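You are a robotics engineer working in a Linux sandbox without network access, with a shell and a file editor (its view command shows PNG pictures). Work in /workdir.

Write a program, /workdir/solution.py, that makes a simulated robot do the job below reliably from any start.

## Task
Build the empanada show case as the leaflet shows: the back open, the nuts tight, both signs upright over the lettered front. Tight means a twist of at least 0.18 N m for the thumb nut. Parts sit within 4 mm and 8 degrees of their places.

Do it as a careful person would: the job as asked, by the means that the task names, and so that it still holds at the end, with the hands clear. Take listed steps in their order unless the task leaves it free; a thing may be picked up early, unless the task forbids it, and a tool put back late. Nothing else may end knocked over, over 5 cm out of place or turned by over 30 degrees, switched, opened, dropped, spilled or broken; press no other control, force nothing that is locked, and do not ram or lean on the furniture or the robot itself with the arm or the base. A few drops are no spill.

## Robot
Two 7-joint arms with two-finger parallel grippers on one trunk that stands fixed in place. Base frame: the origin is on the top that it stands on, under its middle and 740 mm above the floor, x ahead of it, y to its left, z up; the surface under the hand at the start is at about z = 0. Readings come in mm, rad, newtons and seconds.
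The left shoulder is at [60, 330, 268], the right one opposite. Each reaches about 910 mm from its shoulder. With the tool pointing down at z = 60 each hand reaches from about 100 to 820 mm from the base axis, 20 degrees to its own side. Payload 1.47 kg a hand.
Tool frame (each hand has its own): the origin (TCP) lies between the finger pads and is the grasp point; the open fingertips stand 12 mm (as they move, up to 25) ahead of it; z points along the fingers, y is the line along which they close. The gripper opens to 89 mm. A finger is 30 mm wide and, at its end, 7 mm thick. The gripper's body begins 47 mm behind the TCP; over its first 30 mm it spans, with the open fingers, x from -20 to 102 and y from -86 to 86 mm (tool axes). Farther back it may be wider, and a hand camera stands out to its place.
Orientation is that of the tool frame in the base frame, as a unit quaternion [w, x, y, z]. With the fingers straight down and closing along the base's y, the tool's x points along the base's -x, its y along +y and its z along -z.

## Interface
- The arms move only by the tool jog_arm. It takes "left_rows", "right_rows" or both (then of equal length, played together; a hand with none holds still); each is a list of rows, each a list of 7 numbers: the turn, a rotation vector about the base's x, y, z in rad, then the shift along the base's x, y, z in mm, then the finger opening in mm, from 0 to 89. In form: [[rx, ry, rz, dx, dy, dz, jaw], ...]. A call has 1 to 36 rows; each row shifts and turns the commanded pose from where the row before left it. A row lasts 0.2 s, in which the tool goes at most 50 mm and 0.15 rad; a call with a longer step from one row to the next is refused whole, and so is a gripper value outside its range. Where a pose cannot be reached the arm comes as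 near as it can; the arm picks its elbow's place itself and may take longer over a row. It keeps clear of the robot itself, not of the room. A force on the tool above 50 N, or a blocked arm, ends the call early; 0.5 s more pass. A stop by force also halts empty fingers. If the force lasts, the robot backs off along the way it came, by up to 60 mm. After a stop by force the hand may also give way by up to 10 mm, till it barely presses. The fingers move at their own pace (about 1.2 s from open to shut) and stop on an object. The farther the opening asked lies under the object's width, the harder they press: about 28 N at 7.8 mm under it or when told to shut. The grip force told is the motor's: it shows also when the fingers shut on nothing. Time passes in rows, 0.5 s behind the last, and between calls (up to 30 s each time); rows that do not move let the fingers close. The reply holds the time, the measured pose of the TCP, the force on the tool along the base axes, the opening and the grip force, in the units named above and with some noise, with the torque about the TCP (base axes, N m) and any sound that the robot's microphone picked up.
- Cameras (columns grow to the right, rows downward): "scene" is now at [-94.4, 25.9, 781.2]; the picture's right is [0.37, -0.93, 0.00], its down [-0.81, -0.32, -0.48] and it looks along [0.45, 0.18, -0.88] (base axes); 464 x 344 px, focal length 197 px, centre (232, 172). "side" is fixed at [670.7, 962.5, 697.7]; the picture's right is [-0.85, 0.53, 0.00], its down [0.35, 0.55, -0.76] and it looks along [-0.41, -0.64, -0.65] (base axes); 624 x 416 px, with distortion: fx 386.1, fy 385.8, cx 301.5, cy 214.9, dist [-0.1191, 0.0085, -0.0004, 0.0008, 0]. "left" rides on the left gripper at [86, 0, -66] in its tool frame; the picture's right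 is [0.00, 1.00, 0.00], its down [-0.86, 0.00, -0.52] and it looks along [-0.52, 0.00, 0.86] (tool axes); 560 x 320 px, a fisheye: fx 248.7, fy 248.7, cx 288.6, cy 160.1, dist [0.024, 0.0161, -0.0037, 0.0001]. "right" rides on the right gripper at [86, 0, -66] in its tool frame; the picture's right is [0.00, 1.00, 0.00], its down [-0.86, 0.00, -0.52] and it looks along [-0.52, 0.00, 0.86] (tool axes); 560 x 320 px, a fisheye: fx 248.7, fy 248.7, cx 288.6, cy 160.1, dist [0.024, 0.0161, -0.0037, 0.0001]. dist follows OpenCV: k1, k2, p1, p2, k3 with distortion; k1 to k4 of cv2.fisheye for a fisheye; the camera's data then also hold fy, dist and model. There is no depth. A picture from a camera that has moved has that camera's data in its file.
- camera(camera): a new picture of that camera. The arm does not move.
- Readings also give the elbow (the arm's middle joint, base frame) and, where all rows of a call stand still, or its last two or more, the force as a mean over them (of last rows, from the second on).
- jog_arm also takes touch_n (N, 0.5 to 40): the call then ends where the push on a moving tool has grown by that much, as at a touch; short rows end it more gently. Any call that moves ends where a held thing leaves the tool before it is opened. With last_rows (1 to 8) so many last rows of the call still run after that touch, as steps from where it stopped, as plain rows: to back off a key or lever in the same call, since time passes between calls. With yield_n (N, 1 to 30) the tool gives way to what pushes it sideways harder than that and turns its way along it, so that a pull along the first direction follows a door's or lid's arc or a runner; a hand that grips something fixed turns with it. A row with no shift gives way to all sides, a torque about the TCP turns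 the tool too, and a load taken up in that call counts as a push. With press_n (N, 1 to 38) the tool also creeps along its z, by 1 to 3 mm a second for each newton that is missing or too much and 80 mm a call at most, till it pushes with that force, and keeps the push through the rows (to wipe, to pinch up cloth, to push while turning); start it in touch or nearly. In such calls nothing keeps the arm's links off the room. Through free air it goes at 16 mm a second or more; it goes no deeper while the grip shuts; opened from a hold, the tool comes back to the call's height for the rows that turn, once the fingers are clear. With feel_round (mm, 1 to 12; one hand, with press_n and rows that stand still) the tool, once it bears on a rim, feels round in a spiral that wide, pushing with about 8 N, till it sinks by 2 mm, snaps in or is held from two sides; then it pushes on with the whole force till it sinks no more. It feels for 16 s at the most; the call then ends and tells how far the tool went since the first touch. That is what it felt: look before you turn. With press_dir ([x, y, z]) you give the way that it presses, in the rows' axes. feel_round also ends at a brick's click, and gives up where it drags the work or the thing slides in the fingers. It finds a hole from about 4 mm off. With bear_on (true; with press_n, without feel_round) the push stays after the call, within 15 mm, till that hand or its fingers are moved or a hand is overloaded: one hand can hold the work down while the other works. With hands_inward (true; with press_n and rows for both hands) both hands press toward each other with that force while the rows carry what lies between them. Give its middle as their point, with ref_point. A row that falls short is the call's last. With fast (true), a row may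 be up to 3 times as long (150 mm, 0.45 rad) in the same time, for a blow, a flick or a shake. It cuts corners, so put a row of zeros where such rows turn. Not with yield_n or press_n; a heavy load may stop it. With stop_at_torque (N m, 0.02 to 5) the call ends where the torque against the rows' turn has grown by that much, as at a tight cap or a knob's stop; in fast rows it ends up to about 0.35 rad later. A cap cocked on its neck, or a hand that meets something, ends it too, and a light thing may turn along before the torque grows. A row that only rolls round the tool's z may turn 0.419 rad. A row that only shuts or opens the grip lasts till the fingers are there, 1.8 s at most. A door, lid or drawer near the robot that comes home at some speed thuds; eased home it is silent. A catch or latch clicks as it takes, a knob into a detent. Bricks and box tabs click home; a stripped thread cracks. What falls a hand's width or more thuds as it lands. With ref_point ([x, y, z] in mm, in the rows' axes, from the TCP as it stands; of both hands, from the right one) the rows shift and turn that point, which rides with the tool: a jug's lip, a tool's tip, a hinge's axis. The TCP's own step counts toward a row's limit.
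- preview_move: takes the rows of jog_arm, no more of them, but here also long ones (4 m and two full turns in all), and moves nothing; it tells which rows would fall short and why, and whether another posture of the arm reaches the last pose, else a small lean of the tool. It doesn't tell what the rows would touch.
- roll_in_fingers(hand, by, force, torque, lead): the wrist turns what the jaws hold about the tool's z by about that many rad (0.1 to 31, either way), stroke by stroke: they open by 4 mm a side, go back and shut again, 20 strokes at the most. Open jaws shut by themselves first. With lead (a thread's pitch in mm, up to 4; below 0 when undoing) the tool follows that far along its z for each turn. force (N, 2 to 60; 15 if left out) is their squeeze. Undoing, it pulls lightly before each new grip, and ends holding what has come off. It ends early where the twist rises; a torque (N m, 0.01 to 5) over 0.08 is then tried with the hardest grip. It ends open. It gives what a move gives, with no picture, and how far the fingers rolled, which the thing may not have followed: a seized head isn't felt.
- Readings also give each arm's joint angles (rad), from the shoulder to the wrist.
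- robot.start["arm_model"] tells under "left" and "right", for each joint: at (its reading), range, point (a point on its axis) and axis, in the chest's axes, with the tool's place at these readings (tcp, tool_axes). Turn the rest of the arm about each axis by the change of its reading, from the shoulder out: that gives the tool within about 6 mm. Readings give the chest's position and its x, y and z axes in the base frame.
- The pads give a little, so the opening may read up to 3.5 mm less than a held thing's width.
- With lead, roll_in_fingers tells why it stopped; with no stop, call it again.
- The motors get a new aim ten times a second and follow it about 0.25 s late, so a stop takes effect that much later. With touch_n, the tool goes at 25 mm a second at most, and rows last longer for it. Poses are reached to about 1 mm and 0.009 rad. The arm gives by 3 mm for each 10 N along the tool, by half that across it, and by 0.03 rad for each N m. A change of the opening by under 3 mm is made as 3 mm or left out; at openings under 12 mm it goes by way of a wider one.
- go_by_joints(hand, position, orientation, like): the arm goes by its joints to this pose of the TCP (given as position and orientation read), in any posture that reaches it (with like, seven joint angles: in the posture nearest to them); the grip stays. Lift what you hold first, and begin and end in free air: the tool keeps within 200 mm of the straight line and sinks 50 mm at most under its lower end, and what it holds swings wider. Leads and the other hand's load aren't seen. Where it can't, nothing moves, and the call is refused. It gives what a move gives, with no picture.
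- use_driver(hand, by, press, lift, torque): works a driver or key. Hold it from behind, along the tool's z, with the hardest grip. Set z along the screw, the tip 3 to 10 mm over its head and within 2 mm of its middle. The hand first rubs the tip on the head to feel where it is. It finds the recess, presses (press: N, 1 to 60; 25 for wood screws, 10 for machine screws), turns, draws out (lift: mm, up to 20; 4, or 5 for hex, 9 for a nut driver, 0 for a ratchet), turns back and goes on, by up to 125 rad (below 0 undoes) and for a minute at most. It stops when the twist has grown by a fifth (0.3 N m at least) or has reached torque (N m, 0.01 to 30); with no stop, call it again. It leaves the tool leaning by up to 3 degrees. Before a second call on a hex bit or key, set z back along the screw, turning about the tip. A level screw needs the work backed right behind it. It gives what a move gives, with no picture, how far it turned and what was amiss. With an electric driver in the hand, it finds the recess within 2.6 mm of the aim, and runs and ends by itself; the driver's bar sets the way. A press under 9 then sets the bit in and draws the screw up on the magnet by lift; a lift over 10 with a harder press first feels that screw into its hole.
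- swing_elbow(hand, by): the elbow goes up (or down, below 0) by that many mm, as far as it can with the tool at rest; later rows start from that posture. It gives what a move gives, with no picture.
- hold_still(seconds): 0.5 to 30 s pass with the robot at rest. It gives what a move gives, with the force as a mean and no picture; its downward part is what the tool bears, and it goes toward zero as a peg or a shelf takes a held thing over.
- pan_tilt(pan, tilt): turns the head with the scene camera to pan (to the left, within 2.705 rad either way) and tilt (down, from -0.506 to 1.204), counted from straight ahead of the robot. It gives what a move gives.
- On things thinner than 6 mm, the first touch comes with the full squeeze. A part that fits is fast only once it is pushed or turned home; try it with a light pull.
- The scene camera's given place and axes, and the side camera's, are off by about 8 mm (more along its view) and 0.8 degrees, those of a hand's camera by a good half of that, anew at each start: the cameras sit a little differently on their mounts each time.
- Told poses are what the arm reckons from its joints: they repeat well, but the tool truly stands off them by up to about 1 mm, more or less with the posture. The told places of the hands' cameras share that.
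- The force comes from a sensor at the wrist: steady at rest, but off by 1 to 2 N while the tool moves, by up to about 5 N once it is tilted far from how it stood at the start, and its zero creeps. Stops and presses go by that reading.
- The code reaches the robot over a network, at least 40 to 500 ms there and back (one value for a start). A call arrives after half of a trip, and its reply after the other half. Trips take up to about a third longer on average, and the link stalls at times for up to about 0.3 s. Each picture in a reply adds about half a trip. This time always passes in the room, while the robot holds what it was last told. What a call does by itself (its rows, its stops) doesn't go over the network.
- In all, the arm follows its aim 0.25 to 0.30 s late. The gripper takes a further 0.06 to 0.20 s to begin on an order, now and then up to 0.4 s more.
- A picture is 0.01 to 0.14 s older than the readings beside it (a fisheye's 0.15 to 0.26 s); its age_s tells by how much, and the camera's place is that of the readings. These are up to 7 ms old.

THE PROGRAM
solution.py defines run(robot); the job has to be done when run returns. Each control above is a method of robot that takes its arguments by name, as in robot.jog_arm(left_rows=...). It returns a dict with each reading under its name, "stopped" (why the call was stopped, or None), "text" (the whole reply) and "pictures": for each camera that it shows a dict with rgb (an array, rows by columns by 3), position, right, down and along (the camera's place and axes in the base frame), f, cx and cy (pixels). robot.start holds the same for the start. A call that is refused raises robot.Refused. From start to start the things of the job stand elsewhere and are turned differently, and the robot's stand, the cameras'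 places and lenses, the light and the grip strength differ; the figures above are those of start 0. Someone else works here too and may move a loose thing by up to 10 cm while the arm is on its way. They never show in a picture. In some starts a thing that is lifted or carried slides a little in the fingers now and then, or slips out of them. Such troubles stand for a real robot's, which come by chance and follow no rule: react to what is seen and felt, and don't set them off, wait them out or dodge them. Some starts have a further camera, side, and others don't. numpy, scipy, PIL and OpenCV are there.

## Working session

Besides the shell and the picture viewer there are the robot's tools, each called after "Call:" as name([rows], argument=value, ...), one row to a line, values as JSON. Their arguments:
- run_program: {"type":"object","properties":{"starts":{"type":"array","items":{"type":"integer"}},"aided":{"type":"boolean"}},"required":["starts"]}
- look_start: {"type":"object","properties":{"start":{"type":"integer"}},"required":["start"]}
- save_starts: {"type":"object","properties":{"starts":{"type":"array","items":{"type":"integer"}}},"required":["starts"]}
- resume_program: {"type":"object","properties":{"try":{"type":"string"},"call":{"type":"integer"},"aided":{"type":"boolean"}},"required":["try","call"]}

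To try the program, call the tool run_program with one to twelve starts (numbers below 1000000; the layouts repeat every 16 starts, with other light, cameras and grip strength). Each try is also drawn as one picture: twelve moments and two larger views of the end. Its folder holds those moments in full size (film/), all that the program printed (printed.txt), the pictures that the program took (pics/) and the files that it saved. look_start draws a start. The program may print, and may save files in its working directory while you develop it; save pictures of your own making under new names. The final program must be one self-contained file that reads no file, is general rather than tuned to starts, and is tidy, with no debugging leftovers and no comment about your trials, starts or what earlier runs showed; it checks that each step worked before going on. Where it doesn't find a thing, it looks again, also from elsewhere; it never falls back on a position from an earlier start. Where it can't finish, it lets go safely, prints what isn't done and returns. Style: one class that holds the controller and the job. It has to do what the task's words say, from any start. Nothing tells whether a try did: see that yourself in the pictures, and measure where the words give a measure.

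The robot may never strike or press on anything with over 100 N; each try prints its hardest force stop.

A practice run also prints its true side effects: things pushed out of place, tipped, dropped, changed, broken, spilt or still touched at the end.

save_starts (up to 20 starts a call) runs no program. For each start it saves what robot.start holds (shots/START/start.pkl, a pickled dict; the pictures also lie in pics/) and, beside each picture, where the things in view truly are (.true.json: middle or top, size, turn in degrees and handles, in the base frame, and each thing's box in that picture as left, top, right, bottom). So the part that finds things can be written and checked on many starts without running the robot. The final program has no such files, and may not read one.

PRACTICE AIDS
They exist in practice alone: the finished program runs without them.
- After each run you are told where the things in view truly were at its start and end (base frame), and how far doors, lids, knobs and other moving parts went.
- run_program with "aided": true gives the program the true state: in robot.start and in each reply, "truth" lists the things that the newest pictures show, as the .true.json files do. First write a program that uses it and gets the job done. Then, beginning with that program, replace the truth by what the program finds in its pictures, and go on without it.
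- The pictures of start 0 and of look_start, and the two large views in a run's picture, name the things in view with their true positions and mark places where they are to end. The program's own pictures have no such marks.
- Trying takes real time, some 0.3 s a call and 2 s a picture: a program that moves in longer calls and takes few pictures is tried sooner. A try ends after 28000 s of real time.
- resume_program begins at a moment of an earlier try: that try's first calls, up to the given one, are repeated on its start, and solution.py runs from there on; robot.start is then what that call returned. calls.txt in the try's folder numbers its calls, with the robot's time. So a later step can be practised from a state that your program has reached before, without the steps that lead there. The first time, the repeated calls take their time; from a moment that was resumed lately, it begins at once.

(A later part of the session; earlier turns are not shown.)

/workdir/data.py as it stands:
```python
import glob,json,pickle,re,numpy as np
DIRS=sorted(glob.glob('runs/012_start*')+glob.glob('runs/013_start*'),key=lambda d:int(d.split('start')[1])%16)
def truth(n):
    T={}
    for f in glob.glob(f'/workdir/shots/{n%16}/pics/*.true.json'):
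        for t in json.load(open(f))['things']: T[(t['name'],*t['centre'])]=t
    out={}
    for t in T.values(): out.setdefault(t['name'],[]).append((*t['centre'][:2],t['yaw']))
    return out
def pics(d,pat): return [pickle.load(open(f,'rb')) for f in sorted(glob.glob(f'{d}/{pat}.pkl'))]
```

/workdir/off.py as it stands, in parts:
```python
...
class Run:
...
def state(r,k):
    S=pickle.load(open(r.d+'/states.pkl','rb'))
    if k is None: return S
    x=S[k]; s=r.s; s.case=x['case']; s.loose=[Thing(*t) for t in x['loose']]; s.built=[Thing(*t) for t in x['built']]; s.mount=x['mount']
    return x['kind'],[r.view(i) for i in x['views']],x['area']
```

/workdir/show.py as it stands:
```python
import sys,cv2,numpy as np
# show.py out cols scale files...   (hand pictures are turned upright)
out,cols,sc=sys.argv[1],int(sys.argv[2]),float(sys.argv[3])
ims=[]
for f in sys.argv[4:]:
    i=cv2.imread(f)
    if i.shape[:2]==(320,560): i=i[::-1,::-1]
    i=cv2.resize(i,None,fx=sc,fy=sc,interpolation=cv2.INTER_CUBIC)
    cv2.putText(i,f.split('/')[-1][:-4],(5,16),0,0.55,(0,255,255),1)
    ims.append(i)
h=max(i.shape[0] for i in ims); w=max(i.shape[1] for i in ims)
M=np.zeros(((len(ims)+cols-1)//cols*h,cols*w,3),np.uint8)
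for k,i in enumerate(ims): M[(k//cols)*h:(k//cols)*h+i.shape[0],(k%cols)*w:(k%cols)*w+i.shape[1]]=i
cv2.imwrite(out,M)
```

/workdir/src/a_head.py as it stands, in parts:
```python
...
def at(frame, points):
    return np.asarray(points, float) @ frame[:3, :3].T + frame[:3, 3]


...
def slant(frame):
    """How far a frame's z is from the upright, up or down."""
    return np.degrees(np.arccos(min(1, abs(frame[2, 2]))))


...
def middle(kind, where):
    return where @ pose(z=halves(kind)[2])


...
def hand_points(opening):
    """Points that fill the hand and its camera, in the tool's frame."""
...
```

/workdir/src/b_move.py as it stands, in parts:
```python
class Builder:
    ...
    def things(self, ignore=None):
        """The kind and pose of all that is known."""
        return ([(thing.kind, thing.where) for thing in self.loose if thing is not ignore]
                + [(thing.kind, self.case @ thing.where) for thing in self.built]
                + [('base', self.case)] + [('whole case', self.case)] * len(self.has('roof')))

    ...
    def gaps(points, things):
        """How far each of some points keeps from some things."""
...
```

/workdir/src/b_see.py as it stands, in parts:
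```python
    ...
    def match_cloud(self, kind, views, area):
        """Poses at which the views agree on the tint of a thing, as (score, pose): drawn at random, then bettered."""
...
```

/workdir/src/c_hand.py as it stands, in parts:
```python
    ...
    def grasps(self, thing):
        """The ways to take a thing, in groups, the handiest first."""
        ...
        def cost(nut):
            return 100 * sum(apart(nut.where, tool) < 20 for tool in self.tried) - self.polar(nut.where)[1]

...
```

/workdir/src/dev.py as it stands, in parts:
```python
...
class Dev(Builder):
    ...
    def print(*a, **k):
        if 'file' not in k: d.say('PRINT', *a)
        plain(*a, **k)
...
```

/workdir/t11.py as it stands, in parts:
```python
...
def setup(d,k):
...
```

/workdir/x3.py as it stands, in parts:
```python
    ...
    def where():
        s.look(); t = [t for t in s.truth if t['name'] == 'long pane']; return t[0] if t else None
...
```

View /workdir/tmp/a.png

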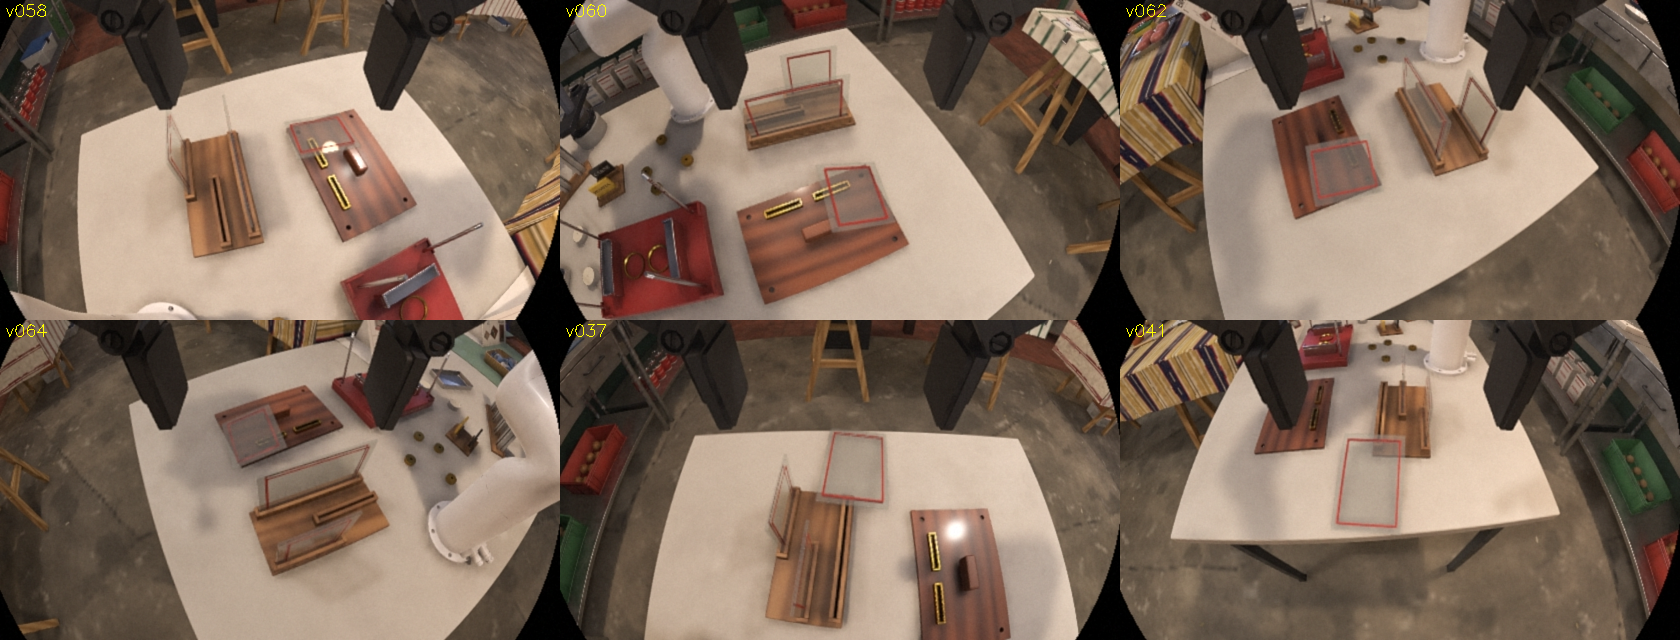

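```bash
cd /workdir && ./lg runs/039_start145/log.txt | grep -v -E " go_b " | grep -E "seek|stock|TILTED|PRINT|chose|take|DROP|any#|rummage" | cut -c1-200 | head -40; cat t11.py; cat t12.py; cat off.py
```

```text
 69.8 take post [88.6 91.7 8. ] slant 0 ('post rack',90,0)
 102.6 chose [88.6 91.7 113. ] slant 0 twist -7 room 32 berth 22 strain 0
 115.8 DROP post [88.6 91.1 279.8]
 119.3 PRINT post: the post left the fingers
 151.8 seek post [88.6 91.4 211. ]
 184.4 rummage#0 post v20+6 20s [34.7 136.2 18.3] [29.4 117.9 18.3] [38.7 154.4 18.9]
 184.4 any#71 q0.86 [34.8 137.6 11.5] vs truth [-0.2 0.6 -0.5] 12.2 z0 tilt 90/90
 184.4 any#73 q0.86 [34.8 137.6 11.5] vs truth [-0.2 0.6 -0.5] 12.5 z0 tilt 90/90
 184.4 stock post [34.8 137.6 12. ] z axis [0.3 1. 0. ] vs truth [-0.2 0.6 0. ] 12.5 z0 tilt 90/90
 184.4 TILTED slotted post [35.0,137.0,12.0] case [45.7 -373.6 12. ] 90 [0.0,24.0]
 184.4 take post [17.8 80.1 12. ] slant 90 
 208.8 chose [28.3 115.6 28. ] slant 0 twist 172 room 9 berth 1 strain 96
 242.7 chose [194.2 -166.2 28. ] slant 0 twist 120 room 37 berth 29 strain 0
 253.6 take post [167.6 -192.8 12. ] slant 90 
 260.3 chose [238.7 -121.7 32. ] slant 36 twist -67 room 18 berth 92 strain 0
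 268.5 PRINT post: the post is not where it was
 304.3 seek post [168.8 -190.7 12. ]
 327.1 rummage#1 post v37+3 16s [247.5 -66.1 23.9] [259.3 -55.2 25.1] [331.8 -160.8 59.3]
 327.1 any#107 q0.87 [244.7 -66. 10.8] vs truth [-1.3 1. -1.2] 42.9 z0 tilt 90/90
 327.1 any#101 q0.67 [248.2 -71.2 20.7] vs truth [2.2 -4.2 8.7] 19.5 z0 tilt 90/90
 327.1 stock post [244.7 -66. 12. ] z axis [0.7 0.7 -0. ] vs truth [-1.3 1. 0. ] 42.9 z0 tilt 90/90
 327.1 TILTED slotted post [246.0,-67.0,12.0] case [256.3 -169.1 12. ] 90 [0.0,24.0]
 327.1 take post [202.6 -108.8 12. ] slant 90 
 351.1 chose [228.5 -82.4 28. ] slant 0 twist 113 room 23 berth 100 strain 0
 399.2 chose [186.9 -120.8 28. ] slant 0 twist 74 room 30 berth 48 strain 0
 410.0 take post [150. -120.8 12. ] slant 90 
 413.4 chose [250.6 -120.8 32. ] slant 36 twist 67 room 9 berth 117 strain 0
 449.3 PRINT post: the post left the fingers
 482.3 seek post [240. -120.5 216. ]
 520.0 rummage#2 post v51+8 9s [292.2 -18.7 24. ] [288.9 -35.7 18.5] [289.7 -3.7 22.2]
 520.0 any#139 q0.83 [291.9 -33.8 11.6] vs truth [-0.1 0.2 -0.4] -1.2 z0 tilt 90/90
 520.0 any#138 q0.83 [291.9 -33.8 11.6] vs truth [-0.1 0.2 -0.4] 11.7 z0 tilt 90/90
 520.0 stock post [291.9 -33.8 12. ] z axis [0. -1. 0.] vs truth [-0.1 0.2 0. ] -1.2 z0 tilt 90/90
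 520.0 TILTED slotted post [292.0,-34.0,12.0] case [224.6 -122.2 12. ] 90 [0.0,24.0]
 520.0 TILTED yellow flavour sign [236.0,13.0,30.0] case [175.8 -176.7 30. ] 6 [8.0,52.0]
 520.0 take post [289. 26.1 12. ] slant 90 
 520.0 PRINT post: the arm could not reach
 538.7 take post [289. 26.1 12. ] slant 90 
 538.7 PRINT post: the arm could not reach
 540.9 take post [289. 26.1 12. ] slant 90 
from off import *
class Stop(Exception): pass
def setup(d,k):
    r=Run(d); kind,V,area=state(r,k); s=r.s
    f=max((f for f in r.fits if f['doubt'] is None and f['views']==[v.index for v in V]),key=lambda f:f['q'])
    t=Thing(kind,rested(kind,f['where'],4)); s.loose.append(t)
    def go_over(groups,opening,ignore=None,lift=0):
        rated=sorted(((s.cost(t,opening,ignore)+55*k,i,t) for k,g in enumerate(groups) for i,t in enumerate(g)),key=lambda p:p[:2]); rated=[p for p in rated if p[0]<np.inf]
        print('  go_over',len(rated),'of',sum(map(len,groups)),'opening %.0f'%opening,*(['cost %.0f'%rated[0][0],rated[0][2][:3,3],'slant %.0f'%slant(rated[0][2])] if rated else []))
        if not rated: raise OutOfReach('x')
        return rated[0][2]
    s.go_over=go_over
    def follow(path,jaws=None,**o):
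        s.aim=path[-1]
        if 'press_n' in o: print('  route',*[p[:2,3].round() for p in path[::5]],path[-1][:3,3])
        return True
    s.follow=follow; s.tool=lambda: s.aim; s.track_loose=lambda *a: None; s.gripping=lambda: True; s.lift_elbow=lambda: None
    return s,t
if __name__=='__main__':
    s,t=setup('038_start125',-1); print(t.where); s.brink=-95; t0=time.time(); s.drag(t); print(time.time()-t0); s.scoop(t)
    s,t=setup('038_start128',-1); print(t.where, [(k,w[:2,3],heading(w)) for k,w in s.things() if k=='roof'])
    with suppress(Trouble): s.scoop(t)
    s,t=setup('038_start124',-1); print(t.where)
    with suppress(Trouble): s.scoop(t)
from t11 import *
s,t=setup('038_start125',-1); s.brink=-95; t0=time.time(); s.scoop(t); print(time.time()-t0)
s,t=setup('038_start128',-1); s.brink=-95; t0=time.time()
with suppress(Trouble): s.scoop(t)
print(time.time()-t0)
s,t=setup('038_start134',-1); print(t.where)
for g in s.grasps(t):
    with suppress(Trouble): s.go_over([g],42,t)
import os; os.environ["OPENBLAS_NUM_THREADS"]="1"
import sys,time; sys.path.insert(0,'/workdir')
exec(''.join(open('/workdir/src/%s.py'%n).read() for n in ('a_head','b_move','b_see','c_find','c_hand','c_job')))
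from data import *
from eng import save
np.set_printoptions(precision=2,suppress=True,linewidth=220)
START=pickle.load(open('/workdir/shots/0/start.pkl','rb'))
def mk(): return Builder(SimpleNamespace(start=START))
def dv(s,p):
    T=pose(*p['tool'][0]); T[:3,:3]=p['tool'][1]; return s.develop(p,T,p['width'])
def six(T): return np.r_[T[:3,3],np.degrees(Rotation.from_matrix(T[:3,:3]).as_rotvec())]
def xyw(T): return np.r_[T[:2,3],heading(T)]
def draw(s,v,items,sc=2,crop=None):
    im=cv2.resize(np.clip(v.rgb*(0.7+0.4*v.free[...,None]),0,255).astype(np.uint8),None,fx=sc,fy=sc,interpolation=cv2.INTER_CUBIC); c=np.array(im.shape[1::-1])/2
    for kind,T in items:
        p=s.probe(v,kind,T,2)
        if not len(p.points): continue
        o,f=s.peaks(p); c=((p.pixels.min(0)+p.pixels.max(0))/2+.5)*sc
        for u,oo,ff in zip(p.pixels,o,f): cv2.circle(im,tuple(int(round(a)) for a in (u+.5)*sc-.5),1,(0,255,0) if ff and abs(oo)<1 else (255,0,255),-1)
    if crop: im=cv2.getRectSubPix(im,(crop,crop),tuple(map(float,c)))
    return im[::-1,::-1].copy()
class Run:
    def __init__(r,d):
        r.d=glob.glob('/workdir/runs/'+d)[0]; r.views,r.fits=pickle.load(open(r.d+'/log.pkl','rb')); r.s=mk(); r.s.mount=r.fits[-1]['mount']; r.s.white=r.fits[-1]['white']
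    def view(r,i,mask=False):
        m=r.views[i]; v=r.s.develop(dict(m['lens'],rgb=cv2.imread(r.d+'/v%03d.png'%i)[:,:,::-1]),m['tool'],m['width']); v.index=i
        if mask and m['held']: r.s.mask_held(v,*m['held'])
        return v
    def refit(r,k,**o):
        f={**r.fits[k],**o}; return r.s.fit(f.get('parts',f['kind']),f['guess'],[r.view(i,f['frame'] is None) for i in f['views']],f['doubt'],f['frame'])
    def show(r,k,sc=2,crop=None,again=False,which=-1):
        f=r.fits[k]; w,q=r.refit(k) if again else (f['where'],f['q'])
        im=draw(r.s,r.view(f['views'][which],f['frame'] is None),[(f.get('parts',f['kind']),w)],sc,crop); cv2.putText(im,'%s #%d %s %.2f'%(r.d.split('start')[1],k,f['kind'],q),(4,14),0,.5,(0,255,255),1); return im
def terr(r,f,w):
    from types import SimpleNamespace as N
    NAMES = {'roof': 'show case roof', 'tray': 'warming tray', 'tea light': 'tea light', 'nut': 'thumb nut', 'post': 'slotted post','base': 'show case base', 'black sign': 'black flavour sign', 'yellow sign': 'yellow flavour sign','long pane': 'long pane', 'short pane': 'short pane'}
    T=[t for i in f['views'] for t in r.views[i]['truth'] if t['name']==NAMES.get(f['kind'])]
    if not T: return None
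    t=min(T,key=lambda t:norm(t['centre'][:2]-w[:2,3])); return np.r_[w[:2,3]-t['centre'][:2],(heading(w)-t['yaw']+45)%90-45]
def resid(r,k,w=None):
    f=r.fits[k]; w=r.refit(k)[0] if w is None else w; out=[]
    for i in f['views']:
        p=r.s.probe(r.view(i,f['frame'] is None),f.get('parts',f['kind']),w,3); o,fo=r.s.peaks(p)
        if len(o): out.append(np.c_[at(inv(w),p.points),o,fo,p.contrast.max(1),norm(p.points-p.view.told[:3,3],axis=1)/250])
    return np.vstack(out)
def state(r,k):
    S=pickle.load(open(r.d+'/states.pkl','rb'))
    if k is None: return S
    x=S[k]; s=r.s; s.case=x['case']; s.loose=[Thing(*t) for t in x['loose']]; s.built=[Thing(*t) for t in x['built']]; s.mount=x['mount']
    return x['kind'],[r.view(i) for i in x['views']],x['area']
```

```bash
cd /workdir && ./lg runs/039_start145/log.txt | awk '$1>205 && $1<270' | cut -c1-190; echo; ./lg runs/039_start145/log.txt | awk '$1>405 && $1<452' | cut -c1-190; python3 show.py tmp/a.png 3 1 runs/039_start145/v051.png runs/039_start145/v053.png runs/039_start145/v055.png runs/039_start145/v035.png runs/039_start145/v036.png runs/039_start145/v043.png
```

```text
 206.0 go_b [41.2 159.4 314.5] tw169 e446 w 88.8 F [0.1 -0.1 0. ] T [0.01,0.01,-0.01]
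 206.0 prev 24 [41.2 159.4 314.5] tw169 e446 w 88.8 F [0.1 -0.1 0. ] T [0.01,0.01,-0.01] left hand would fall short: row 6,7,8 (row 6: the arm would meet the robot's body; short by 31.0 mm a
 206.0 prev 34 [41.2 159.4 314.5] tw169 e446 w 88.8 F [0.1 -0.1 0. ] T [0.01,0.01,-0.01] left hand would fall short: row 18,19 (row 18: joint 4 at its end (1 is at the shoulder); short by 9.
 208.8 go_b [27.8 115.8 314.5] tw172 e482 w 88.8 F [-0.2 0.2 -0.3] T [-0.03,-0.03,-0.02]
 208.8 chose [28.3 115.6 28. ] slant 0 twist 172 room 9 berth 1 strain 96
 210.3 fit#75 post v26 q0.88 [17.5 78.8] d [-0.3 -1.4 -0.1] vs truth [-0.3 -0.8 0. ] 12.3 z0 tilt 90/90
 212.7 6 [28.8 114.9 83.1] tw172 e519 w 42.2 F [-0.2 -0.3 -0.1] T [0.03,-0.03,-0.01]
 213.9 fit#76 post v27 q0.79 [16.9 78.8] d [-0.5 0. -0.2] vs truth [-0.7 -0.8 0. ] 12.1 z0 tilt 90/90
 215.3 1 [28. 114.3 83. ] tw172 e520 w 42.2 F [-0.1 0.1 -0.2] T [-0.01,-0.01,-0.01]
 218.3 11 t5 [28.3 114.3 27.9] tw172 e556 w 42.2 F [-0.4 0. -0.1] T [0.0,-0.05,0.0]
 219.9 1 [28.3 114.7 27.5] tw172 e556 w 24.1 F [0.2 -0.2 0.1] T [-0.08,0.02,0.0]
 221.6 5 [27.8 115.3 53.7] tw172 e539 w 24.1 F [0. 0. -1.6] T [-0.02,0.01,-0.01]
 224.0 7 [27.7 115. 314.5] tw172 e481 w 24.1 F [0.2 -0.1 -1.4] T [0.0,0.03,-0.01]
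 224.0 stand post 
 242.7 11 [195.1 -165.8 314.5] tw120 e553 w 24.1 F [-0.3 0.1 -1.4] T [-0.04,-0.03,-0.01]
 242.7 chose [194.2 -166.2 28. ] slant 0 twist 120 room 37 berth 29 strain 0
 245.1 7 [195.1 -165.9 73.4] tw120 e524 w 24.1 F [0. -0.3 -1.1] T [0.03,0.01,-0.01]
 248.6 17 t2 [194.6 -166.3 27.3] tw120 e508 w 24.1 F [-0.1 -0.5 0.1] T [0.02,-0.01,-0.02] stop 14: TOUCH
 250.1 1 [193.8 -165.7 27.4] tw120 e508 w 41.4 F [-0.3 -0.4 0. ] T [0.06,-0.04,-0.02]
 251.3 2 [194.3 -165.7 57.8] tw120 e519 w 41.4 F [0. 0.1 -0.3] T [-0.01,0.0,-0.02]
 253.6 7 [194.2 -165.4 315.7] tw120 e553 w 41.4 F [0. -0.1 -0.1] T [0.01,-0.01,-0.02]
 253.6 take post [167.6 -192.8 12. ] slant 90 
 260.3 go_b [305.8 -54.4 315. ] tw-78 e565 w 41.4 F [-0.2 -0.3 -0.2] T [0.01,-0.02,-0.04]
 260.3 chose [238.7 -121.7 32. ] slant 36 twist -67 room 18 berth 92 strain 0
 261.8 fit#77 post v28 q0.90 [168.8 -190.7] d [1.2 2.1 0.3] vs truth [0. 0.9 0. ] 18.3 z0 tilt 90/90
 263.6 3 [290.7 -68.8 235.1] tw-75 e563 w 41.4 F [-0.2 0. -0.1] T [-0.03,-0.02,-0.02]
 265.0 3 [275.7 -82.6 156. ] tw-73 e556 w 41.4 F [-0.1 -0.5 0.2] T [0.05,-0.04,-0.05]
 266.3 2 [264.7 -94.2 88.5] tw-71 e541 w 41.4 F [0.2 -0.6 -0.1] T [0.03,0.01,-0.08]
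 267.3 1 [261.7 -96.2 76.7] tw-70 e538 w 41.4 F [-0.3 -0.4 -0.5] T [0.0,-0.01,-0.05]
 268.5 fit#78 post v29 q0.10 [161.3 -189.4] d [-7.5 1.3 1.9] vs truth [-43.9 -78.4 0. ] 21.2 z0 tilt 90/90
 268.5 PRINT post: the post is not where it was
 269.9 1 [261.7 -96. 76.8] tw-70 e538 w 41.4 F [0. -0.4 -0.1] T [0.03,-0.01,-0.06]

 405.1 17 t2 [187.1 -121. 27.6] tw74 e526 w 24.1 F [0.1 -0.3 0.4] T [0.0,0.03,-0.02] stop 14: TOUCH
 406.6 1 [187. -121. 27.5] tw74 e526 w 41.4 F [0. -0.2 0.5] T [0.02,0.0,-0.03]
 407.8 2 [186.6 -121.1 57.4] tw74 e536 w 41.4 F [-0.1 0.2 0.2] T [-0.03,-0.01,-0.03]
 410.0 7 [186.8 -120.3 315.4] tw75 e563 w 41.4 F [0. -0.2 -0.3] T [0.03,0.01,-0.02]
 410.0 take post [150. -120.8 12. ] slant 90 
 413.4 go_b [344.3 -121.3 315.6] tw58 e482 w 41.4 F [-0.4 0. 0.7] T [0.0,-0.12,-0.05]
 413.4 chose [250.6 -120.8 32. ] slant 36 twist 67 room 9 berth 117 strain 0
 414.9 fit#112 post v42 q0.94 [151.1 -119.8] d [1.1 1. -0.2] vs truth [0.1 0.9 0. ] 44.3 z0 tilt 90/90
 416.7 3 [324.3 -120.1 235.8] tw60 e498 w 41.4 F [0. 0. 0.8] T [0.02,-0.08,-0.06]
 417.7 swin {'by': 200} [324.3 -119.9 235.7] tw60 e498 [0.803,0.511,0.03,1.37,0.44,1.696,0.791] w 41.4 F [-0.2 0. 0.5] T [0.01,-0.07,-0.06] left hand out of reach,approached as far as the ar
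 419.1 3 [303.9 -120.2 156.1] tw61 e495 w 41.4 F [-0.1 0. 0.4] T [0.01,-0.04,-0.05]
 420.2 swin {'by': 200} [303.9 -120. 156. ] tw62 e496 [0.827,0.524,0.044,1.58,0.447,1.482,0.728] w 41.4 F [-0.2 -0.1 0.4] T [0.02,-0.07,-0.07] left hand out of reach,approached as far as the
 421.4 2 [287.5 -120.2 88.7] tw63 e484 w 41.4 F [0.2 -0.4 0.3] T [0.03,-0.01,-0.08]
 422.4 swin {'by': 200} [287.1 -119.4 88.5] tw63 e485 [0.845,0.579,0.059,1.693,0.464,1.316,0.679] w 41.4 F [-0.3 -0.1 0.6] T [0.02,-0.09,-0.06] left hand out of reach,approached as far as th
 423.4 1 [284. -119.8 76.4] tw63 e482 w 41.4 F [0.1 -0.2 0.7] T [0.04,-0.06,-0.07]
 424.6 fit#113 post v43 q0.92 [151.3 -120.9] d [0.1 -1.1 0.2] vs truth [0.3 0.1 0. ] 44.6 z0 tilt 90/90
 426.0 1 [283.9 -120.9 76.4] tw64 e481 w 41.4 F [-0.1 0. 0.3] T [0.0,-0.04,-0.04]
 429.2 12 t5 [251.7 -120.2 32.2] tw67 e476 w 41.4 F [0. -0.2 0.4] T [0.03,-0.04,-0.06]
 430.8 1 [251.6 -120.3 32.4] tw67 e476 w 24.1 F [-0.2 -0.4 0.5] T [0.03,-0.02,-0.05]
 432.6 5 [251.8 -119.8 58.5] tw67 e487 w 24.1 F [-0.4 -0.2 -0.9] T [0.02,-0.12,-0.07]
 434.7 7 [345.5 -119.1 315.2] tw58 e482 w 24.1 F [-0.2 -0.1 -1.1] T [0.03,-0.07,-0.07]
 434.7 stand post 
 444.2 9 [308.6 -116.6 314.5] tw31 e546 w 24.1 F [-0.1 0. -0.7] T [-0.02,-0.04,-0.03]
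 446.8 9 [273.4 -108.5 315.1] tw4 e564 w 24.1 F [0. -0.2 -0.5] T [0.02,0.02,0.01]
 449.3 9 [240.1 -100.4 315.3] tw-23 e536 w 14.4 F [-0.3 -0.3 0.6] T [0.04,-0.04,0.03] heard: thud stop 9: the held thing left the tool
 449.3 PRINT post: the post left the fingers
 450.9 1 [240.2 -100.4 315.3] tw-23 e536 w 41.4 F [-0.2 -0.4 0.7] T [0.05,-0.03,0.02]
 450.9 survey post v44
```

View /workdir/tmp/a.png

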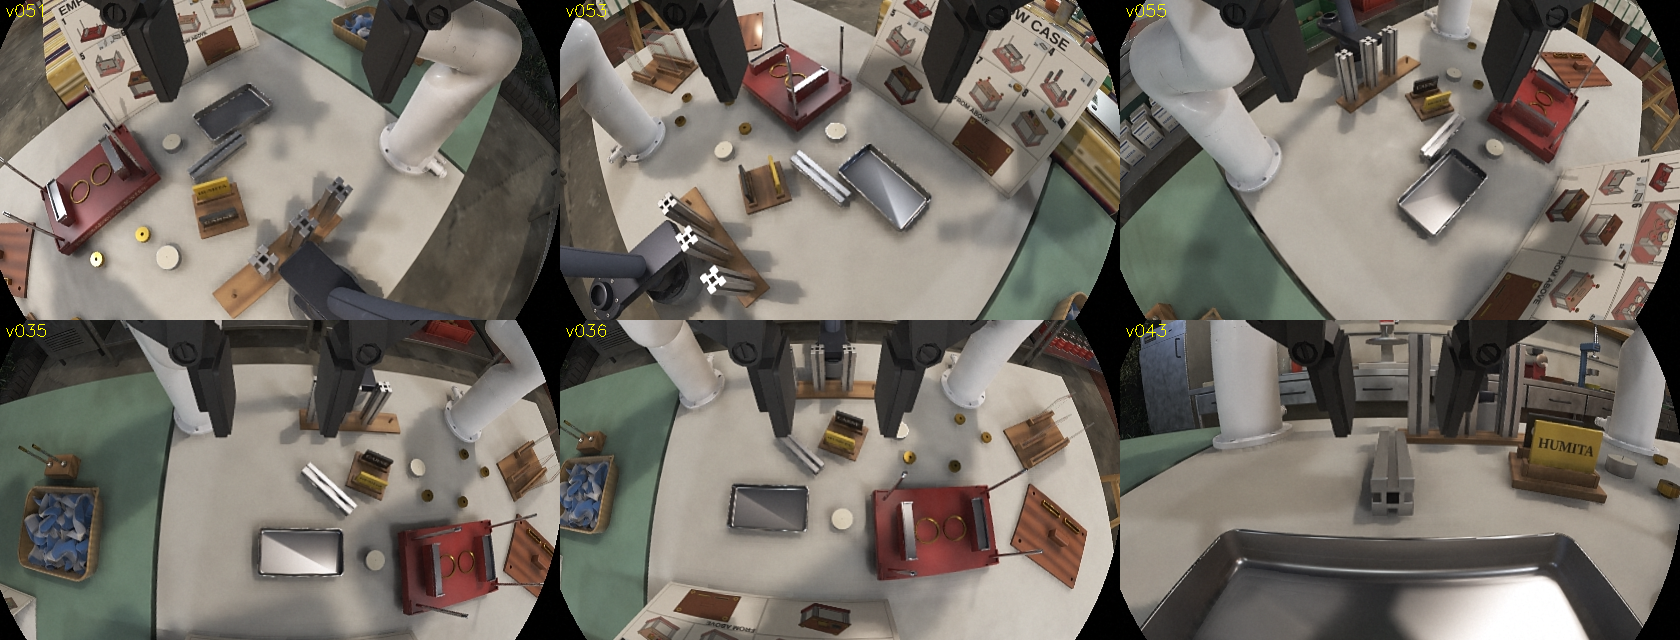

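```bash
cd /workdir && cat > t13.py <<'E'
from t11 import *
def why(s,t,opening):
    for gi,g in enumerate(s.grasps(t)):
        out=[]
        for tool in g:
            if tool[2,2]>-0.47: continue
            P=at(tool,hand_points(opening)); rooms={k:s.gaps(P,[(k,w)]).min() for k,w in s.things(t)}
            k=min(rooms,key=rooms.get); out.append((round(s.cost(tool,opening,t),0),round(slant(tool)),round(P[:,2].min(),1),k,round(rooms[k],1),tool[:3,3].round().tolist()))
        print('group',gi,len(g),len(out)); 
        for o in sorted(out,key=lambda o:(o[0],-o[4]))[:6]: print('   ',o)
for d,k in (('039_start145',-1),('039_start143',-1),('039_start139',-1)):
    r=Run(d); S=state(r,None); print(d,[(i,x['kind']) for i,x in enumerate(S)])
s,t=setup('039_start145',-1); print(t.where); why(s,t,42)
E
python3 t13.py; for n in 143 139; do ./lg runs/039_start$n/log.txt | grep -E "seek|stock|TILTED|DROP|any#|rummage" | cut -c1-170 | head -24; done
```

```text
039_start145 [(0, 'post'), (1, 'post'), (2, 'post')]
039_start143 [(0, 'tray'), (1, 'tray'), (2, 'tray'), (3, 'black sign'), (4, 'yellow sign'), (5, 'yellow sign'), (6, 'yellow sign'), (7, 'yellow sign')]
039_start139 [(0, 'tray'), (1, 'tray'), (2, 'tray'), (3, 'tray'), (4, 'tray'), (5, 'black sign'), (6, 'black sign'), (7, 'black sign'), (8, 'black sign'), (9, 'black sign')]
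[[  0.     1.     0.05 289.01]
 [ -0.     0.05  -1.    26.11]
 [ -1.     0.     0.    12.  ]
 [  0.     0.     0.     1.  ]]
group 0 52 12
    (inf, 48, np.float64(3.9), 'yellow sign', np.float64(-2.2), [290.0, 13.0, 31.0])
    (inf, 48, np.float64(-14.6), 'yellow sign', np.float64(-2.2), [290.0, 13.0, 31.0])
    (inf, 36, np.float64(4.1), 'yellow sign', np.float64(-2.7), [290.0, 7.0, 32.0])
    (inf, 36, np.float64(4.1), 'yellow sign', np.float64(-2.7), [290.0, 7.0, 32.0])
    (inf, 60, np.float64(3.7), 'yellow sign', np.float64(-2.8), [289.0, 18.0, 28.0])
    (inf, 60, np.float64(-39.0), 'yellow sign', np.float64(-2.8), [289.0, 18.0, 28.0])
group 1 32 8
    (inf, 18, np.float64(4.3), 'yellow sign', np.float64(-2.8), [290.0, -2.0, 31.0])
    (inf, 18, np.float64(4.3), 'yellow sign', np.float64(-2.8), [290.0, -2.0, 31.0])
    (inf, 0, np.float64(4.4), 'yellow sign', np.float64(-2.9), [291.0, -11.0, 28.0])
    (inf, 0, np.float64(4.4), 'yellow sign', np.float64(-2.9), [291.0, -11.0, 28.0])
    (inf, 0, np.float64(4.4), 'tray', np.float64(-3.2), [293.0, -57.0, 28.0])
    (inf, 0, np.float64(4.4), 'tray', np.float64(-3.2), [293.0, -57.0, 28.0])
group 2 64 16
    (inf, 0, np.float64(8.4), 'yellow sign', np.float64(-1.6), [291.0, -11.0, 32.0])
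    (inf, 0, np.float64(8.4), 'yellow sign', np.float64(-1.6), [291.0, -11.0, 32.0])
    (inf, 48, np.float64(-10.6), 'yellow sign', np.float64(-2.2), [290.0, 13.0, 35.0])
    (inf, 48, np.float64(7.9), 'yellow sign', np.float64(-2.2), [290.0, 13.0, 35.0])
    (inf, 18, np.float64(8.3), 'yellow sign', np.float64(-2.3), [290.0, -2.0, 35.0])
    (inf, 18, np.float64(8.3), 'yellow sign', np.float64(-2.3), [290.0, -2.0, 35.0])
 103.1 DROP tray [414.2 -91.9 198.2]
 135.6 seek tray [414.2 -92. 299.5]
 171.2 rummage#0 tray v20+8 34s [439.8 -62.2 26.1] [410.4 -99.6 21.9] [430.6 -54.7 44.5]
 171.2 any#80 q0.80 [412.7 -92. 8.7] vs truth [-0.3 -1. -1.3] -0.2 z0 tilt 0/1
 171.2 any#73 q0.66 [412.7 -92.5 9. ] vs truth [-0.3 -1.5 -1. ] -1.0 z0 tilt 0/2
 171.2 stock tray [412.7 -92. 10. ] z axis [0. -0. 1.] vs truth [-0.3 -1. 0. ] -0.2 z0 tilt 0/0
 201.8 DROP tray [413.4 -91.8 315. ]
 236.4 seek tray [413.3 -92.3 299.5]
 270.9 rummage#1 tray v37+8 15s [402.9 -96.4 18.5] [431.1 -55.5 46.3] [394.1 -98. 33. ]
 270.9 any#110 q0.83 [409. -93.3 8.9] vs truth [-0. -1.3 -1.1] 0.4 z0 tilt 0/1
 270.9 any#118 q0.83 [409. -93.3 8.9] vs truth [-0. -1.3 -1.1] 0.4 z0 tilt 0/1
 270.9 stock tray [409. -93.3 10. ] z axis [0. -0. 1.] vs truth [-0. -1.3 0. ] 0.4 z0 tilt 0/0
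 307.0 DROP tray [433.4 21.4 315. ]
 341.0 seek tray [428.3 127.5 299.5]
 381.7 rummage#2 tray v54+8 31s [415.8 24.8 28. ] [407.4 22.9 40.5] [446. 42.3 52.3]
 381.7 any#150 q0.76 [426.1 24.4 26.4] vs truth [-0.9 -1.6 -0.6] 0.0 z0 tilt 13/14
 381.7 any#158 q0.75 [426.1 24.4 26.4] vs truth [-0.9 -1.6 -0.6] 0.0 z0 tilt 13/14
 381.7 stock tray [426.1 24.4 26.4] z axis [-0. -0.2 1. ] vs truth [-0.9 -1.6 -0.6] 0.0 z0 tilt 13/14
 381.7 TILTED warming tray [427.0,26.0,27.0] case [189.9 48.3 27. ] 13 [0.0,54.0]
 452.4 DROP black sign [196. 102.2 236.7]
 483.9 seek black sign [196.3 102.8 270. ]
 518.8 rummage#3 black sign v76+8 10s [172.2 107.4 15.2]
 518.8 any#196 q0.94 [172.2 108.8 13.8] vs truth [0.2 -1.2 -1.2] 0.0 z0 tilt 90/89
 518.8 any#197 q0.94 [172.2 108.8 13.8] vs truth [0.2 -1.2 -1.2] 0.1 z0 tilt 90/90
 119.9 DROP tray [342.3 -81.2 198.2]
 157.2 seek tray [342.1 -81.8 299.5]
 201.0 rummage#0 tray v20+8 21s [347.7 -84.5 16.9] [379.5 -54.2 28.2] [383.5 -45.3 40.5]
 201.0 any#72 q0.84 [342.2 -82. 8.6] vs truth [0.2 -0. -1.4] -0.3 z0 tilt 0/1
 201.0 any#80 q0.84 [342.2 -82. 8.6] vs truth [0.2 -0. -1.4] -0.3 z0 tilt 0/1
 201.0 stock tray [342.2 -82. 10. ] z axis [0. -0. 1.] vs truth [0.2 -0. 0. ] -0.3 z0 tilt 0/0
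 241.0 DROP tray [343.5 -82.1 315. ]
 281.9 seek tray [343.5 -82. 299.5]
 326.4 rummage#1 tray v37+8 15s [379. -56.5 29.9] [508.1 5.6 83. ] [345.3 -86.8 17.3]
 326.4 any#118 q0.86 [342.7 -84. 8.8] vs truth [-0.3 0. -1.2] 0.4 z0 tilt 0/1
 326.4 any#112 q0.86 [342.7 -84. 8.8] vs truth [-0.3 0. -1.2] 0.4 z0 tilt 0/1
 326.4 stock tray [342.7 -84. 10. ] z axis [0. -0. 1.] vs truth [-0.3 0. 0. ] 0.4 z0 tilt 0/0
 362.5 DROP tray [378.1 17.9 315. ]
 401.9 seek tray [385.2 116. 299.5]
 450.5 rummage#2 tray v54+8 66s [387.9 33.1 30.1] [390.9 12.7 32.1] [350.9 63. 18.1]
 450.5 any#158 q0.50 [382.4 32.3 25.7] vs truth [3.4 11.3 2.7] 3.8 z0 tilt 18/19
 450.5 any#159 q0.50 [384.8 12.7 30.1] vs truth [5.8 -8.3 7.1] -8.0 z0 tilt 18/25
 450.5 rummage#3 tray v47+7 52s [386.5 33.7 34.4] [458.5 -11.1 88.2]
 450.5 seek tray [386.5 33.7 34.4]
 518.7 rummage#4 tray v62+8 13s [389.6 13.4 28.1] [388.7 33.5 32.2] [353.6 63.3 15.6]
 518.7 any#171 q0.82 [378.8 20.5 20.6] vs truth [-0.2 -0.5 -2.4] -0.6 z0 tilt 18/18
 518.7 any#170 q0.45 [387.3 8.7 23.1] vs truth [8.3 -12.3 0.1] -1.6 z0 tilt 18/24
 518.7 stock tray [378.8 20.5 20.6] z axis [0.3 -0. 1. ] vs truth [-0.2 -0.5 -2.4] -0.6 z0 tilt 18/18
 518.7 TILTED warming tray [379.0,21.0,23.0] case [209.4 14.7 23. ] 18 [0.0,45.0]
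```

```bash
cd /workdir && ./lg runs/039_start138/log.txt | grep -v -E " go_b | prev " | awk '$1>690 && $1<860' | cut -c1-180 | head -70; ./lg runs/039_start140/log.txt | grep -E "seek|stock|TILTED|DROP|any#|rummage" | cut -c1-170 | head -24
```

```text
 690.1 truth in hand [1.6 -0.3 -0.4] tilt 0
 707.4 3 {'press_n': 8,'feel_round': 3} [209.8 423.5 130.3] tw59 e426 w 4.0 F [-0.8 -2.3 7.4] T [0.07,-0.03,0.07] the left tool went since the first touch: [-0.3,2.9,-0.3]
 708.4 6 t3 [209.5 423.4 130.3] tw59 e426 w 4.0 F [-0.3 -1.4 0.2] T [0.21,-0.1,0.0] stop 2: TOUCH
 709.5 truth in hand [0.9 -0.6 -0.6] tilt 0
 710.9 9 t6 [208.7 423. 130.4] tw60 e425 w 4.0 F [-0.7 -1.5 0.3] T [0.18,-0.02,0.03] stop 3: TOUCH
 712.0 truth in hand [0.9 -0.7 -0.6] tilt 0
 729.3 3 {'press_n': 8,'feel_round': 5} [206.7 418.1 130.1] tw61 e410 w 4.0 F [1.9 -2. 8. ] T [0.15,-0.36,-0.01] the left tool went since the first touch: [-2.5,-4.9,-0.3]
 731.5 9 t6 [204.2 418.5 128.7] tw61 e311 w 4.0 F [-0.3 -1.3 -0.2] T [0.16,-0.05,0.02] stop 2: TOUCH
 732.7 truth in hand [1. -0.2 -0.8] tilt 1
 732.7 PRINT short pane: the short pane found no way in
 735.4 5 [200.5 417.6 314.9] tw60 e386 w 4.0 F [-0.6 -1.2 -0.8] T [0.17,-0.1,0.02]
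 736.2 1 [204.2 417.4 314.6] tw61 e387 w 4.0 F [-0.4 -1.6 -0.5] T [0.23,-0.06,0.02]
 736.2 stand short pane ('pane rack',45,0)
 737.6 4 [208.6 420.8 315.4] tw61 e393 w 4.0 F [-0.9 -1.3 -0.7] T [0.19,-0.13,0.01]
 739.1 swin {'by': 200} [209.4 420.7 314.4] tw61 e450 [-0.347,-1.091,-0.098,2.557,-0.089,1.676,1.201] w 4.0 F [-0.4 -1.4 -0.4] T [0.19,-0.07,0.01] left hand out of reach,approached
 739.1 chose [208.9 420.8 113. ] slant 0 twist 60 room 4 berth 54 strain 30
 740.6 4 [208.5 420.5 157.6] tw60 e424 w 4.0 F [-0.7 -1.5 -0.3] T [0.22,-0.09,0.02]
 743.4 15 t3 [209.1 420.9 130.6] tw61 e431 w 4.0 F [-0.7 -1.2 0.7] T [0.2,-0.06,0.03] stop 11: TOUCH
 744.6 truth in hand [0.9 -0.9 -1.3] tilt 1
 745.9 9 t6 [209.8 421.3 130.6] tw61 e432 w 4.0 F [-0.8 -1.5 1.2] T [0.27,-0.05,0.03] stop 3: TOUCH
 747.0 truth in hand [0.7 -0.7 -1.6] tilt 1
 764.3 3 {'press_n': 8,'feel_round': 3} [210.2 418.1 129.4] tw63 e426 w 4.0 F [-0.3 -0.3 6.4] T [0.38,-0.17,0.0] the left tool went since the first touch: [0.1,-2.7,-0.9]
 765.3 6 t3 [209.2 417.9 129.5] tw62 e425 w 4.0 F [-0.3 -1.4 0.4] T [0.18,-0.08,0.03] stop 2: TOUCH
 766.5 truth in hand [1. -0.4 -1.7] tilt 0
 767.8 9 t6 [208.8 417.3 129.1] tw62 e428 w 4.0 F [-0.9 -1.5 0.1] T [0.17,-0.07,0.01] stop 3: TOUCH
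 769.0 truth in hand [0.8 -0.5 -1.8] tilt 1
 776.7 3 {'press_n': 8,'feel_round': 5} [209.9 420.3 111.5] tw61 e440 w 4.0 F [-0.7 -1.1 0.2] T [0.24,-0.07,0.03] the left tool went since the first touch: [0.7,2.4,-17.2] stop 3: 
 777.7 5 t2 [209.8 421. 111.8] tw61 e440 w 4.0 F [-0.7 -1.3 0.1] T [0.26,-0.05,0.03] stop 2: TOUCH
 779.2 1 [210. 420.1 112. ] tw62 e440 w 30.0 F [-0.5 -1.3 0. ] T [0.19,-0.07,0.02]
 780.4 3 [210. 418.5 142.1] tw62 e427 w 30.0 F [-0.4 -1.5 0.1] T [0.21,-0.07,0.02]
 782.0 5 [212.7 415.1 315.4] tw63 e451 w 30.0 F [-0.5 -1.1 0.1] T [0.16,-0.08,0.02]
 782.8 1 [212.8 415.1 315.1] tw63 e451 w 30.0 F [-0.8 -1.1 0. ] T [0.16,-0.12,0.02]
 782.8 survey short pane v87
 808.0 fit#174 base v93 q0.72 [390.9 168.9] d [0. 0.2 0.1] vs truth [0.9 -2.1 -84. ] 0.0 z0 tilt 0/0
 808.0 TILTED long pane [266.0,464.0,76.0] case [-266. -178.8 76. ] 6 [8.0,144.0]
 808.0 take short pane [223.1 414.2 8. ] slant 0 ('pane rack',45,0)
 817.5 chose [223.1 414.2 113. ] slant 0 twist 63 room 4 berth 63 strain 23
 818.7 fit#195 short pane v94 q0.80 [223.6 413.4] d [0.5 -0.8 -0.8] vs truth [15.6 -7.6 0. ] -3.4 z8 tilt 0/0
 820.4 4 [223.5 413.1 165.6] tw63 e440 w 30.0 F [-0.6 -1.5 -0.1] T [0.21,-0.08,0.02]
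 821.4 fit#196 short pane v95 q0.47 [225.7 413.4] d [2.1 0. 0.7] vs truth [17.7 -7.6 0. ] -2.8 z8 tilt 0/0
 822.4 1 [225.6 413.6 166.2] tw63 e443 w 30.0 F [-0.9 -1.5 0.1] T [0.21,-0.13,0.02]
 824.0 11 t5 [225.9 413.7 151.3] tw63 e447 w 30.0 F [-0.6 -1.9 0.9] T [0.23,-0.07,0.02] stop 6: TOUCH
 824.0 PRINT short pane: the fingers met something at the short pane
 825.0 1 [225.9 413.8 151.3] tw63 e447 w 30.0 F [-0.5 -2.2 0.5] T [0.27,-0.07,0.03]
 826.6 5 [225.3 413.6 315. ] tw63 e460 w 30.0 F [-0.6 -1.6 -0.2] T [0.24,-0.09,0.02]
 826.6 survey short pane v96
 852.5 fit#197 base v102 q0.73 [391. 168.9] d [-0. 0. -0.1] vs truth [1. -2.1 -84. ] -0.0 z0 tilt 0/0
 852.5 TILTED long pane [266.0,464.0,76.0] case [-265.7 -179.1 76. ] 6 [8.0,144.0]
 852.5 TILTED short pane [191.0,420.0,65.0] case [-208.2 -244.3 65. ] 18 [8.0,122.0]
 852.5 TILTED short pane [173.0,505.0,67.0] case [-288.2 -278.2 67. ] 4 [8.0,126.0]
 852.5 take short pane [223.3 413.6 8. ] slant 0 ('pane rack',45,0)
 106.6 DROP short pane [287.8 542.5 205. ]
 137.5 seek short pane [296.5 543.6 101.4]
 170.1 rummage#0 short pane v20+8 7s [254.5 586.9 43.1] [243.2 595.3 49.1] [254. 594.6 60.9]
 170.1 any#69 q0.78 [254.6 587.1 42.9] vs truth [1.6 -0.9 0.9] -0.2 z0 tilt 47/45
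 170.1 any#77 q0.78 [254.6 587.1 42.9] vs truth [1.6 -0.9 0.9] -0.2 z0 tilt 47/45
 170.1 stock short pane [254.6 587.1 42.9] z axis [-0.7 -0.1 0.7] vs truth [1.6 -0.9 0.9] -0.2 z0 tilt 47/45
 170.1 TILTED long pane [219.0,520.0,67.0] case [-289.5 -176.3 67. ] 4 [8.0,126.0]
 170.1 TILTED short pane [253.0,588.0,42.0] case [-356.5 -140.2 42. ] 47 [0.0,84.0]
 281.1 DROP long pane [87.8 612.5 205. ]
 311.5 seek long pane [87.6 613. 101. ]
 345.7 rummage#1 long pane v38+8 10s [154.3 548.9 94.8] [168.9 469. 110.1] [153.6 549.3 113.3]
 345.7 any#112 q0.22 [257.8 481.1 79.7] vs truth [155.8 -133.9 22.7] -29.0 z0 tilt 15/1
 345.7 any#113 q0.21 [168.8 468.6 104.9] vs truth [66.8 -146.4 47.9] 15.5 z0 tilt 15/89
 345.7 rummage#2 long pane v31+7 43s [584.6 -37.1 106.4] [648. 40.7 126.9]
 345.7 seek long pane [584.6 -37.1 106.4]
 405.7 rummage#3 long pane v46+8 42s [660.8 -11.1 239.7] [699.4 13.8 180.7] [696.1 -0.8 173.2]
 405.7 any#124 q0.13 [680.3 -3. 221.6] vs truth [578.3 -618. 164.6] -24.5 z0 tilt 15/84
 405.7 any#119 q0.13 [681.2 -2.8 220.7] vs truth [579.2 -617.8 163.7] -23.6 z0 tilt 15/85
 405.7 seek long pane [648. 40.7 126.9]
 449.6 rummage#4 long pane v54+4 6s [566.8 -7.8 109.7] [775.7 123.7 87.8] [769.3 128.9 117.1]
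 449.6 any#134 q0.25 [862.4 136.3 136.1] vs truth [760.4 -478.7 79.1] -8.8 z0 tilt 15/61
 449.6 any#136 q0.24 [862.5 136.3 136.1] vs truth [760.5 -478.7 79.1] -9.0 z0 tilt 15/61
 449.6 TILTED long pane [102.0,615.0,57.0] case [-388.1 -290.5 57. ] 15 [0.0,115.0]
 449.6 TILTED short pane [130.0,550.0,67.0] case [-322.3 -264.5 67. ] 4 [8.0,126.0]
```

```bash
cd /workdir && python3 show.py tmp/a.png 3 1 runs/039_start140/v03[89].png runs/039_start140/v04[0-5].png; cat > t14.py <<'E'
from off import *
r=Run('039_start140'); kind,V,area=state(r,1); s=r.s
print([(t.kind,t.where[:3,3].round(),t.slot) for t in s.loose if 'pane' in t.kind])
T=[t for v in r.views[38:46] for t in v['truth'] if t['name']=='long pane']; print(T[:1])
g=s.match_cloud(kind,V,area); g.sort(key=lambda a:-a[0])
for q,w in g[:300:30]: print('%.2f'%q,middle(kind,w)[:3,3],w[:3,1],w[:3,2])
E
python3 t14.py
```

```text
[('pane rack', array([178., 513.,   0.]), None), ('short pane', array([186., 468.,   8.]), ('pane rack', 45, 0)), ('short pane', array([126., 549.,   8.]), ('pane rack', -45, -45))]
[{'name': 'long pane', 'centre': [102.0, 615.0, 57.0], 'size': [189.0, 4.0, 118.0], 'yaw': -80.0, 'tilt': 15, 'foot_top_z': [0.0, 115.0]}]
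0.02 [154.3  548.88  94.81] [ 0.82  0.58 -0.01] [-0.58  0.82  0.02]
0.02 [239.26 565.73  88.64] [ 0.72 -0.69  0.02] [ 0.02 -0.   -1.  ]
0.02 [156.65 430.59  95.27] [ 0.95 -0.32 -0.  ] [-0.02 -0.04 -1.  ]
0.02 [203.31 557.05  75.84] [ 0.35 -0.28  0.89] [0.06 0.96 0.27]
0.02 [205.62 563.42  82.32] [-0.3   0.11 -0.95] [-0.19  0.97  0.18]
0.01 [139.9  591.48  94.52] [ 0.99  0.02 -0.16] [ 0.16 -0.03  0.99]
0.01 [213.93 479.1   93.72] [ 0.38  0.9  -0.2 ] [-0.05 -0.19 -0.98]
0.01 [263.11 489.92  95.88] [-0.19 -0.97 -0.13] [ 0.01 -0.13  0.99]
0.01 [215.65 436.61  69.95] [-0.87 -0.49 -0.01] [ 0.06 -0.08 -0.99]
0.01 [210.87 434.39  70.47] [ 0.82  0.45 -0.35] [0.38 0.02 0.92]
```

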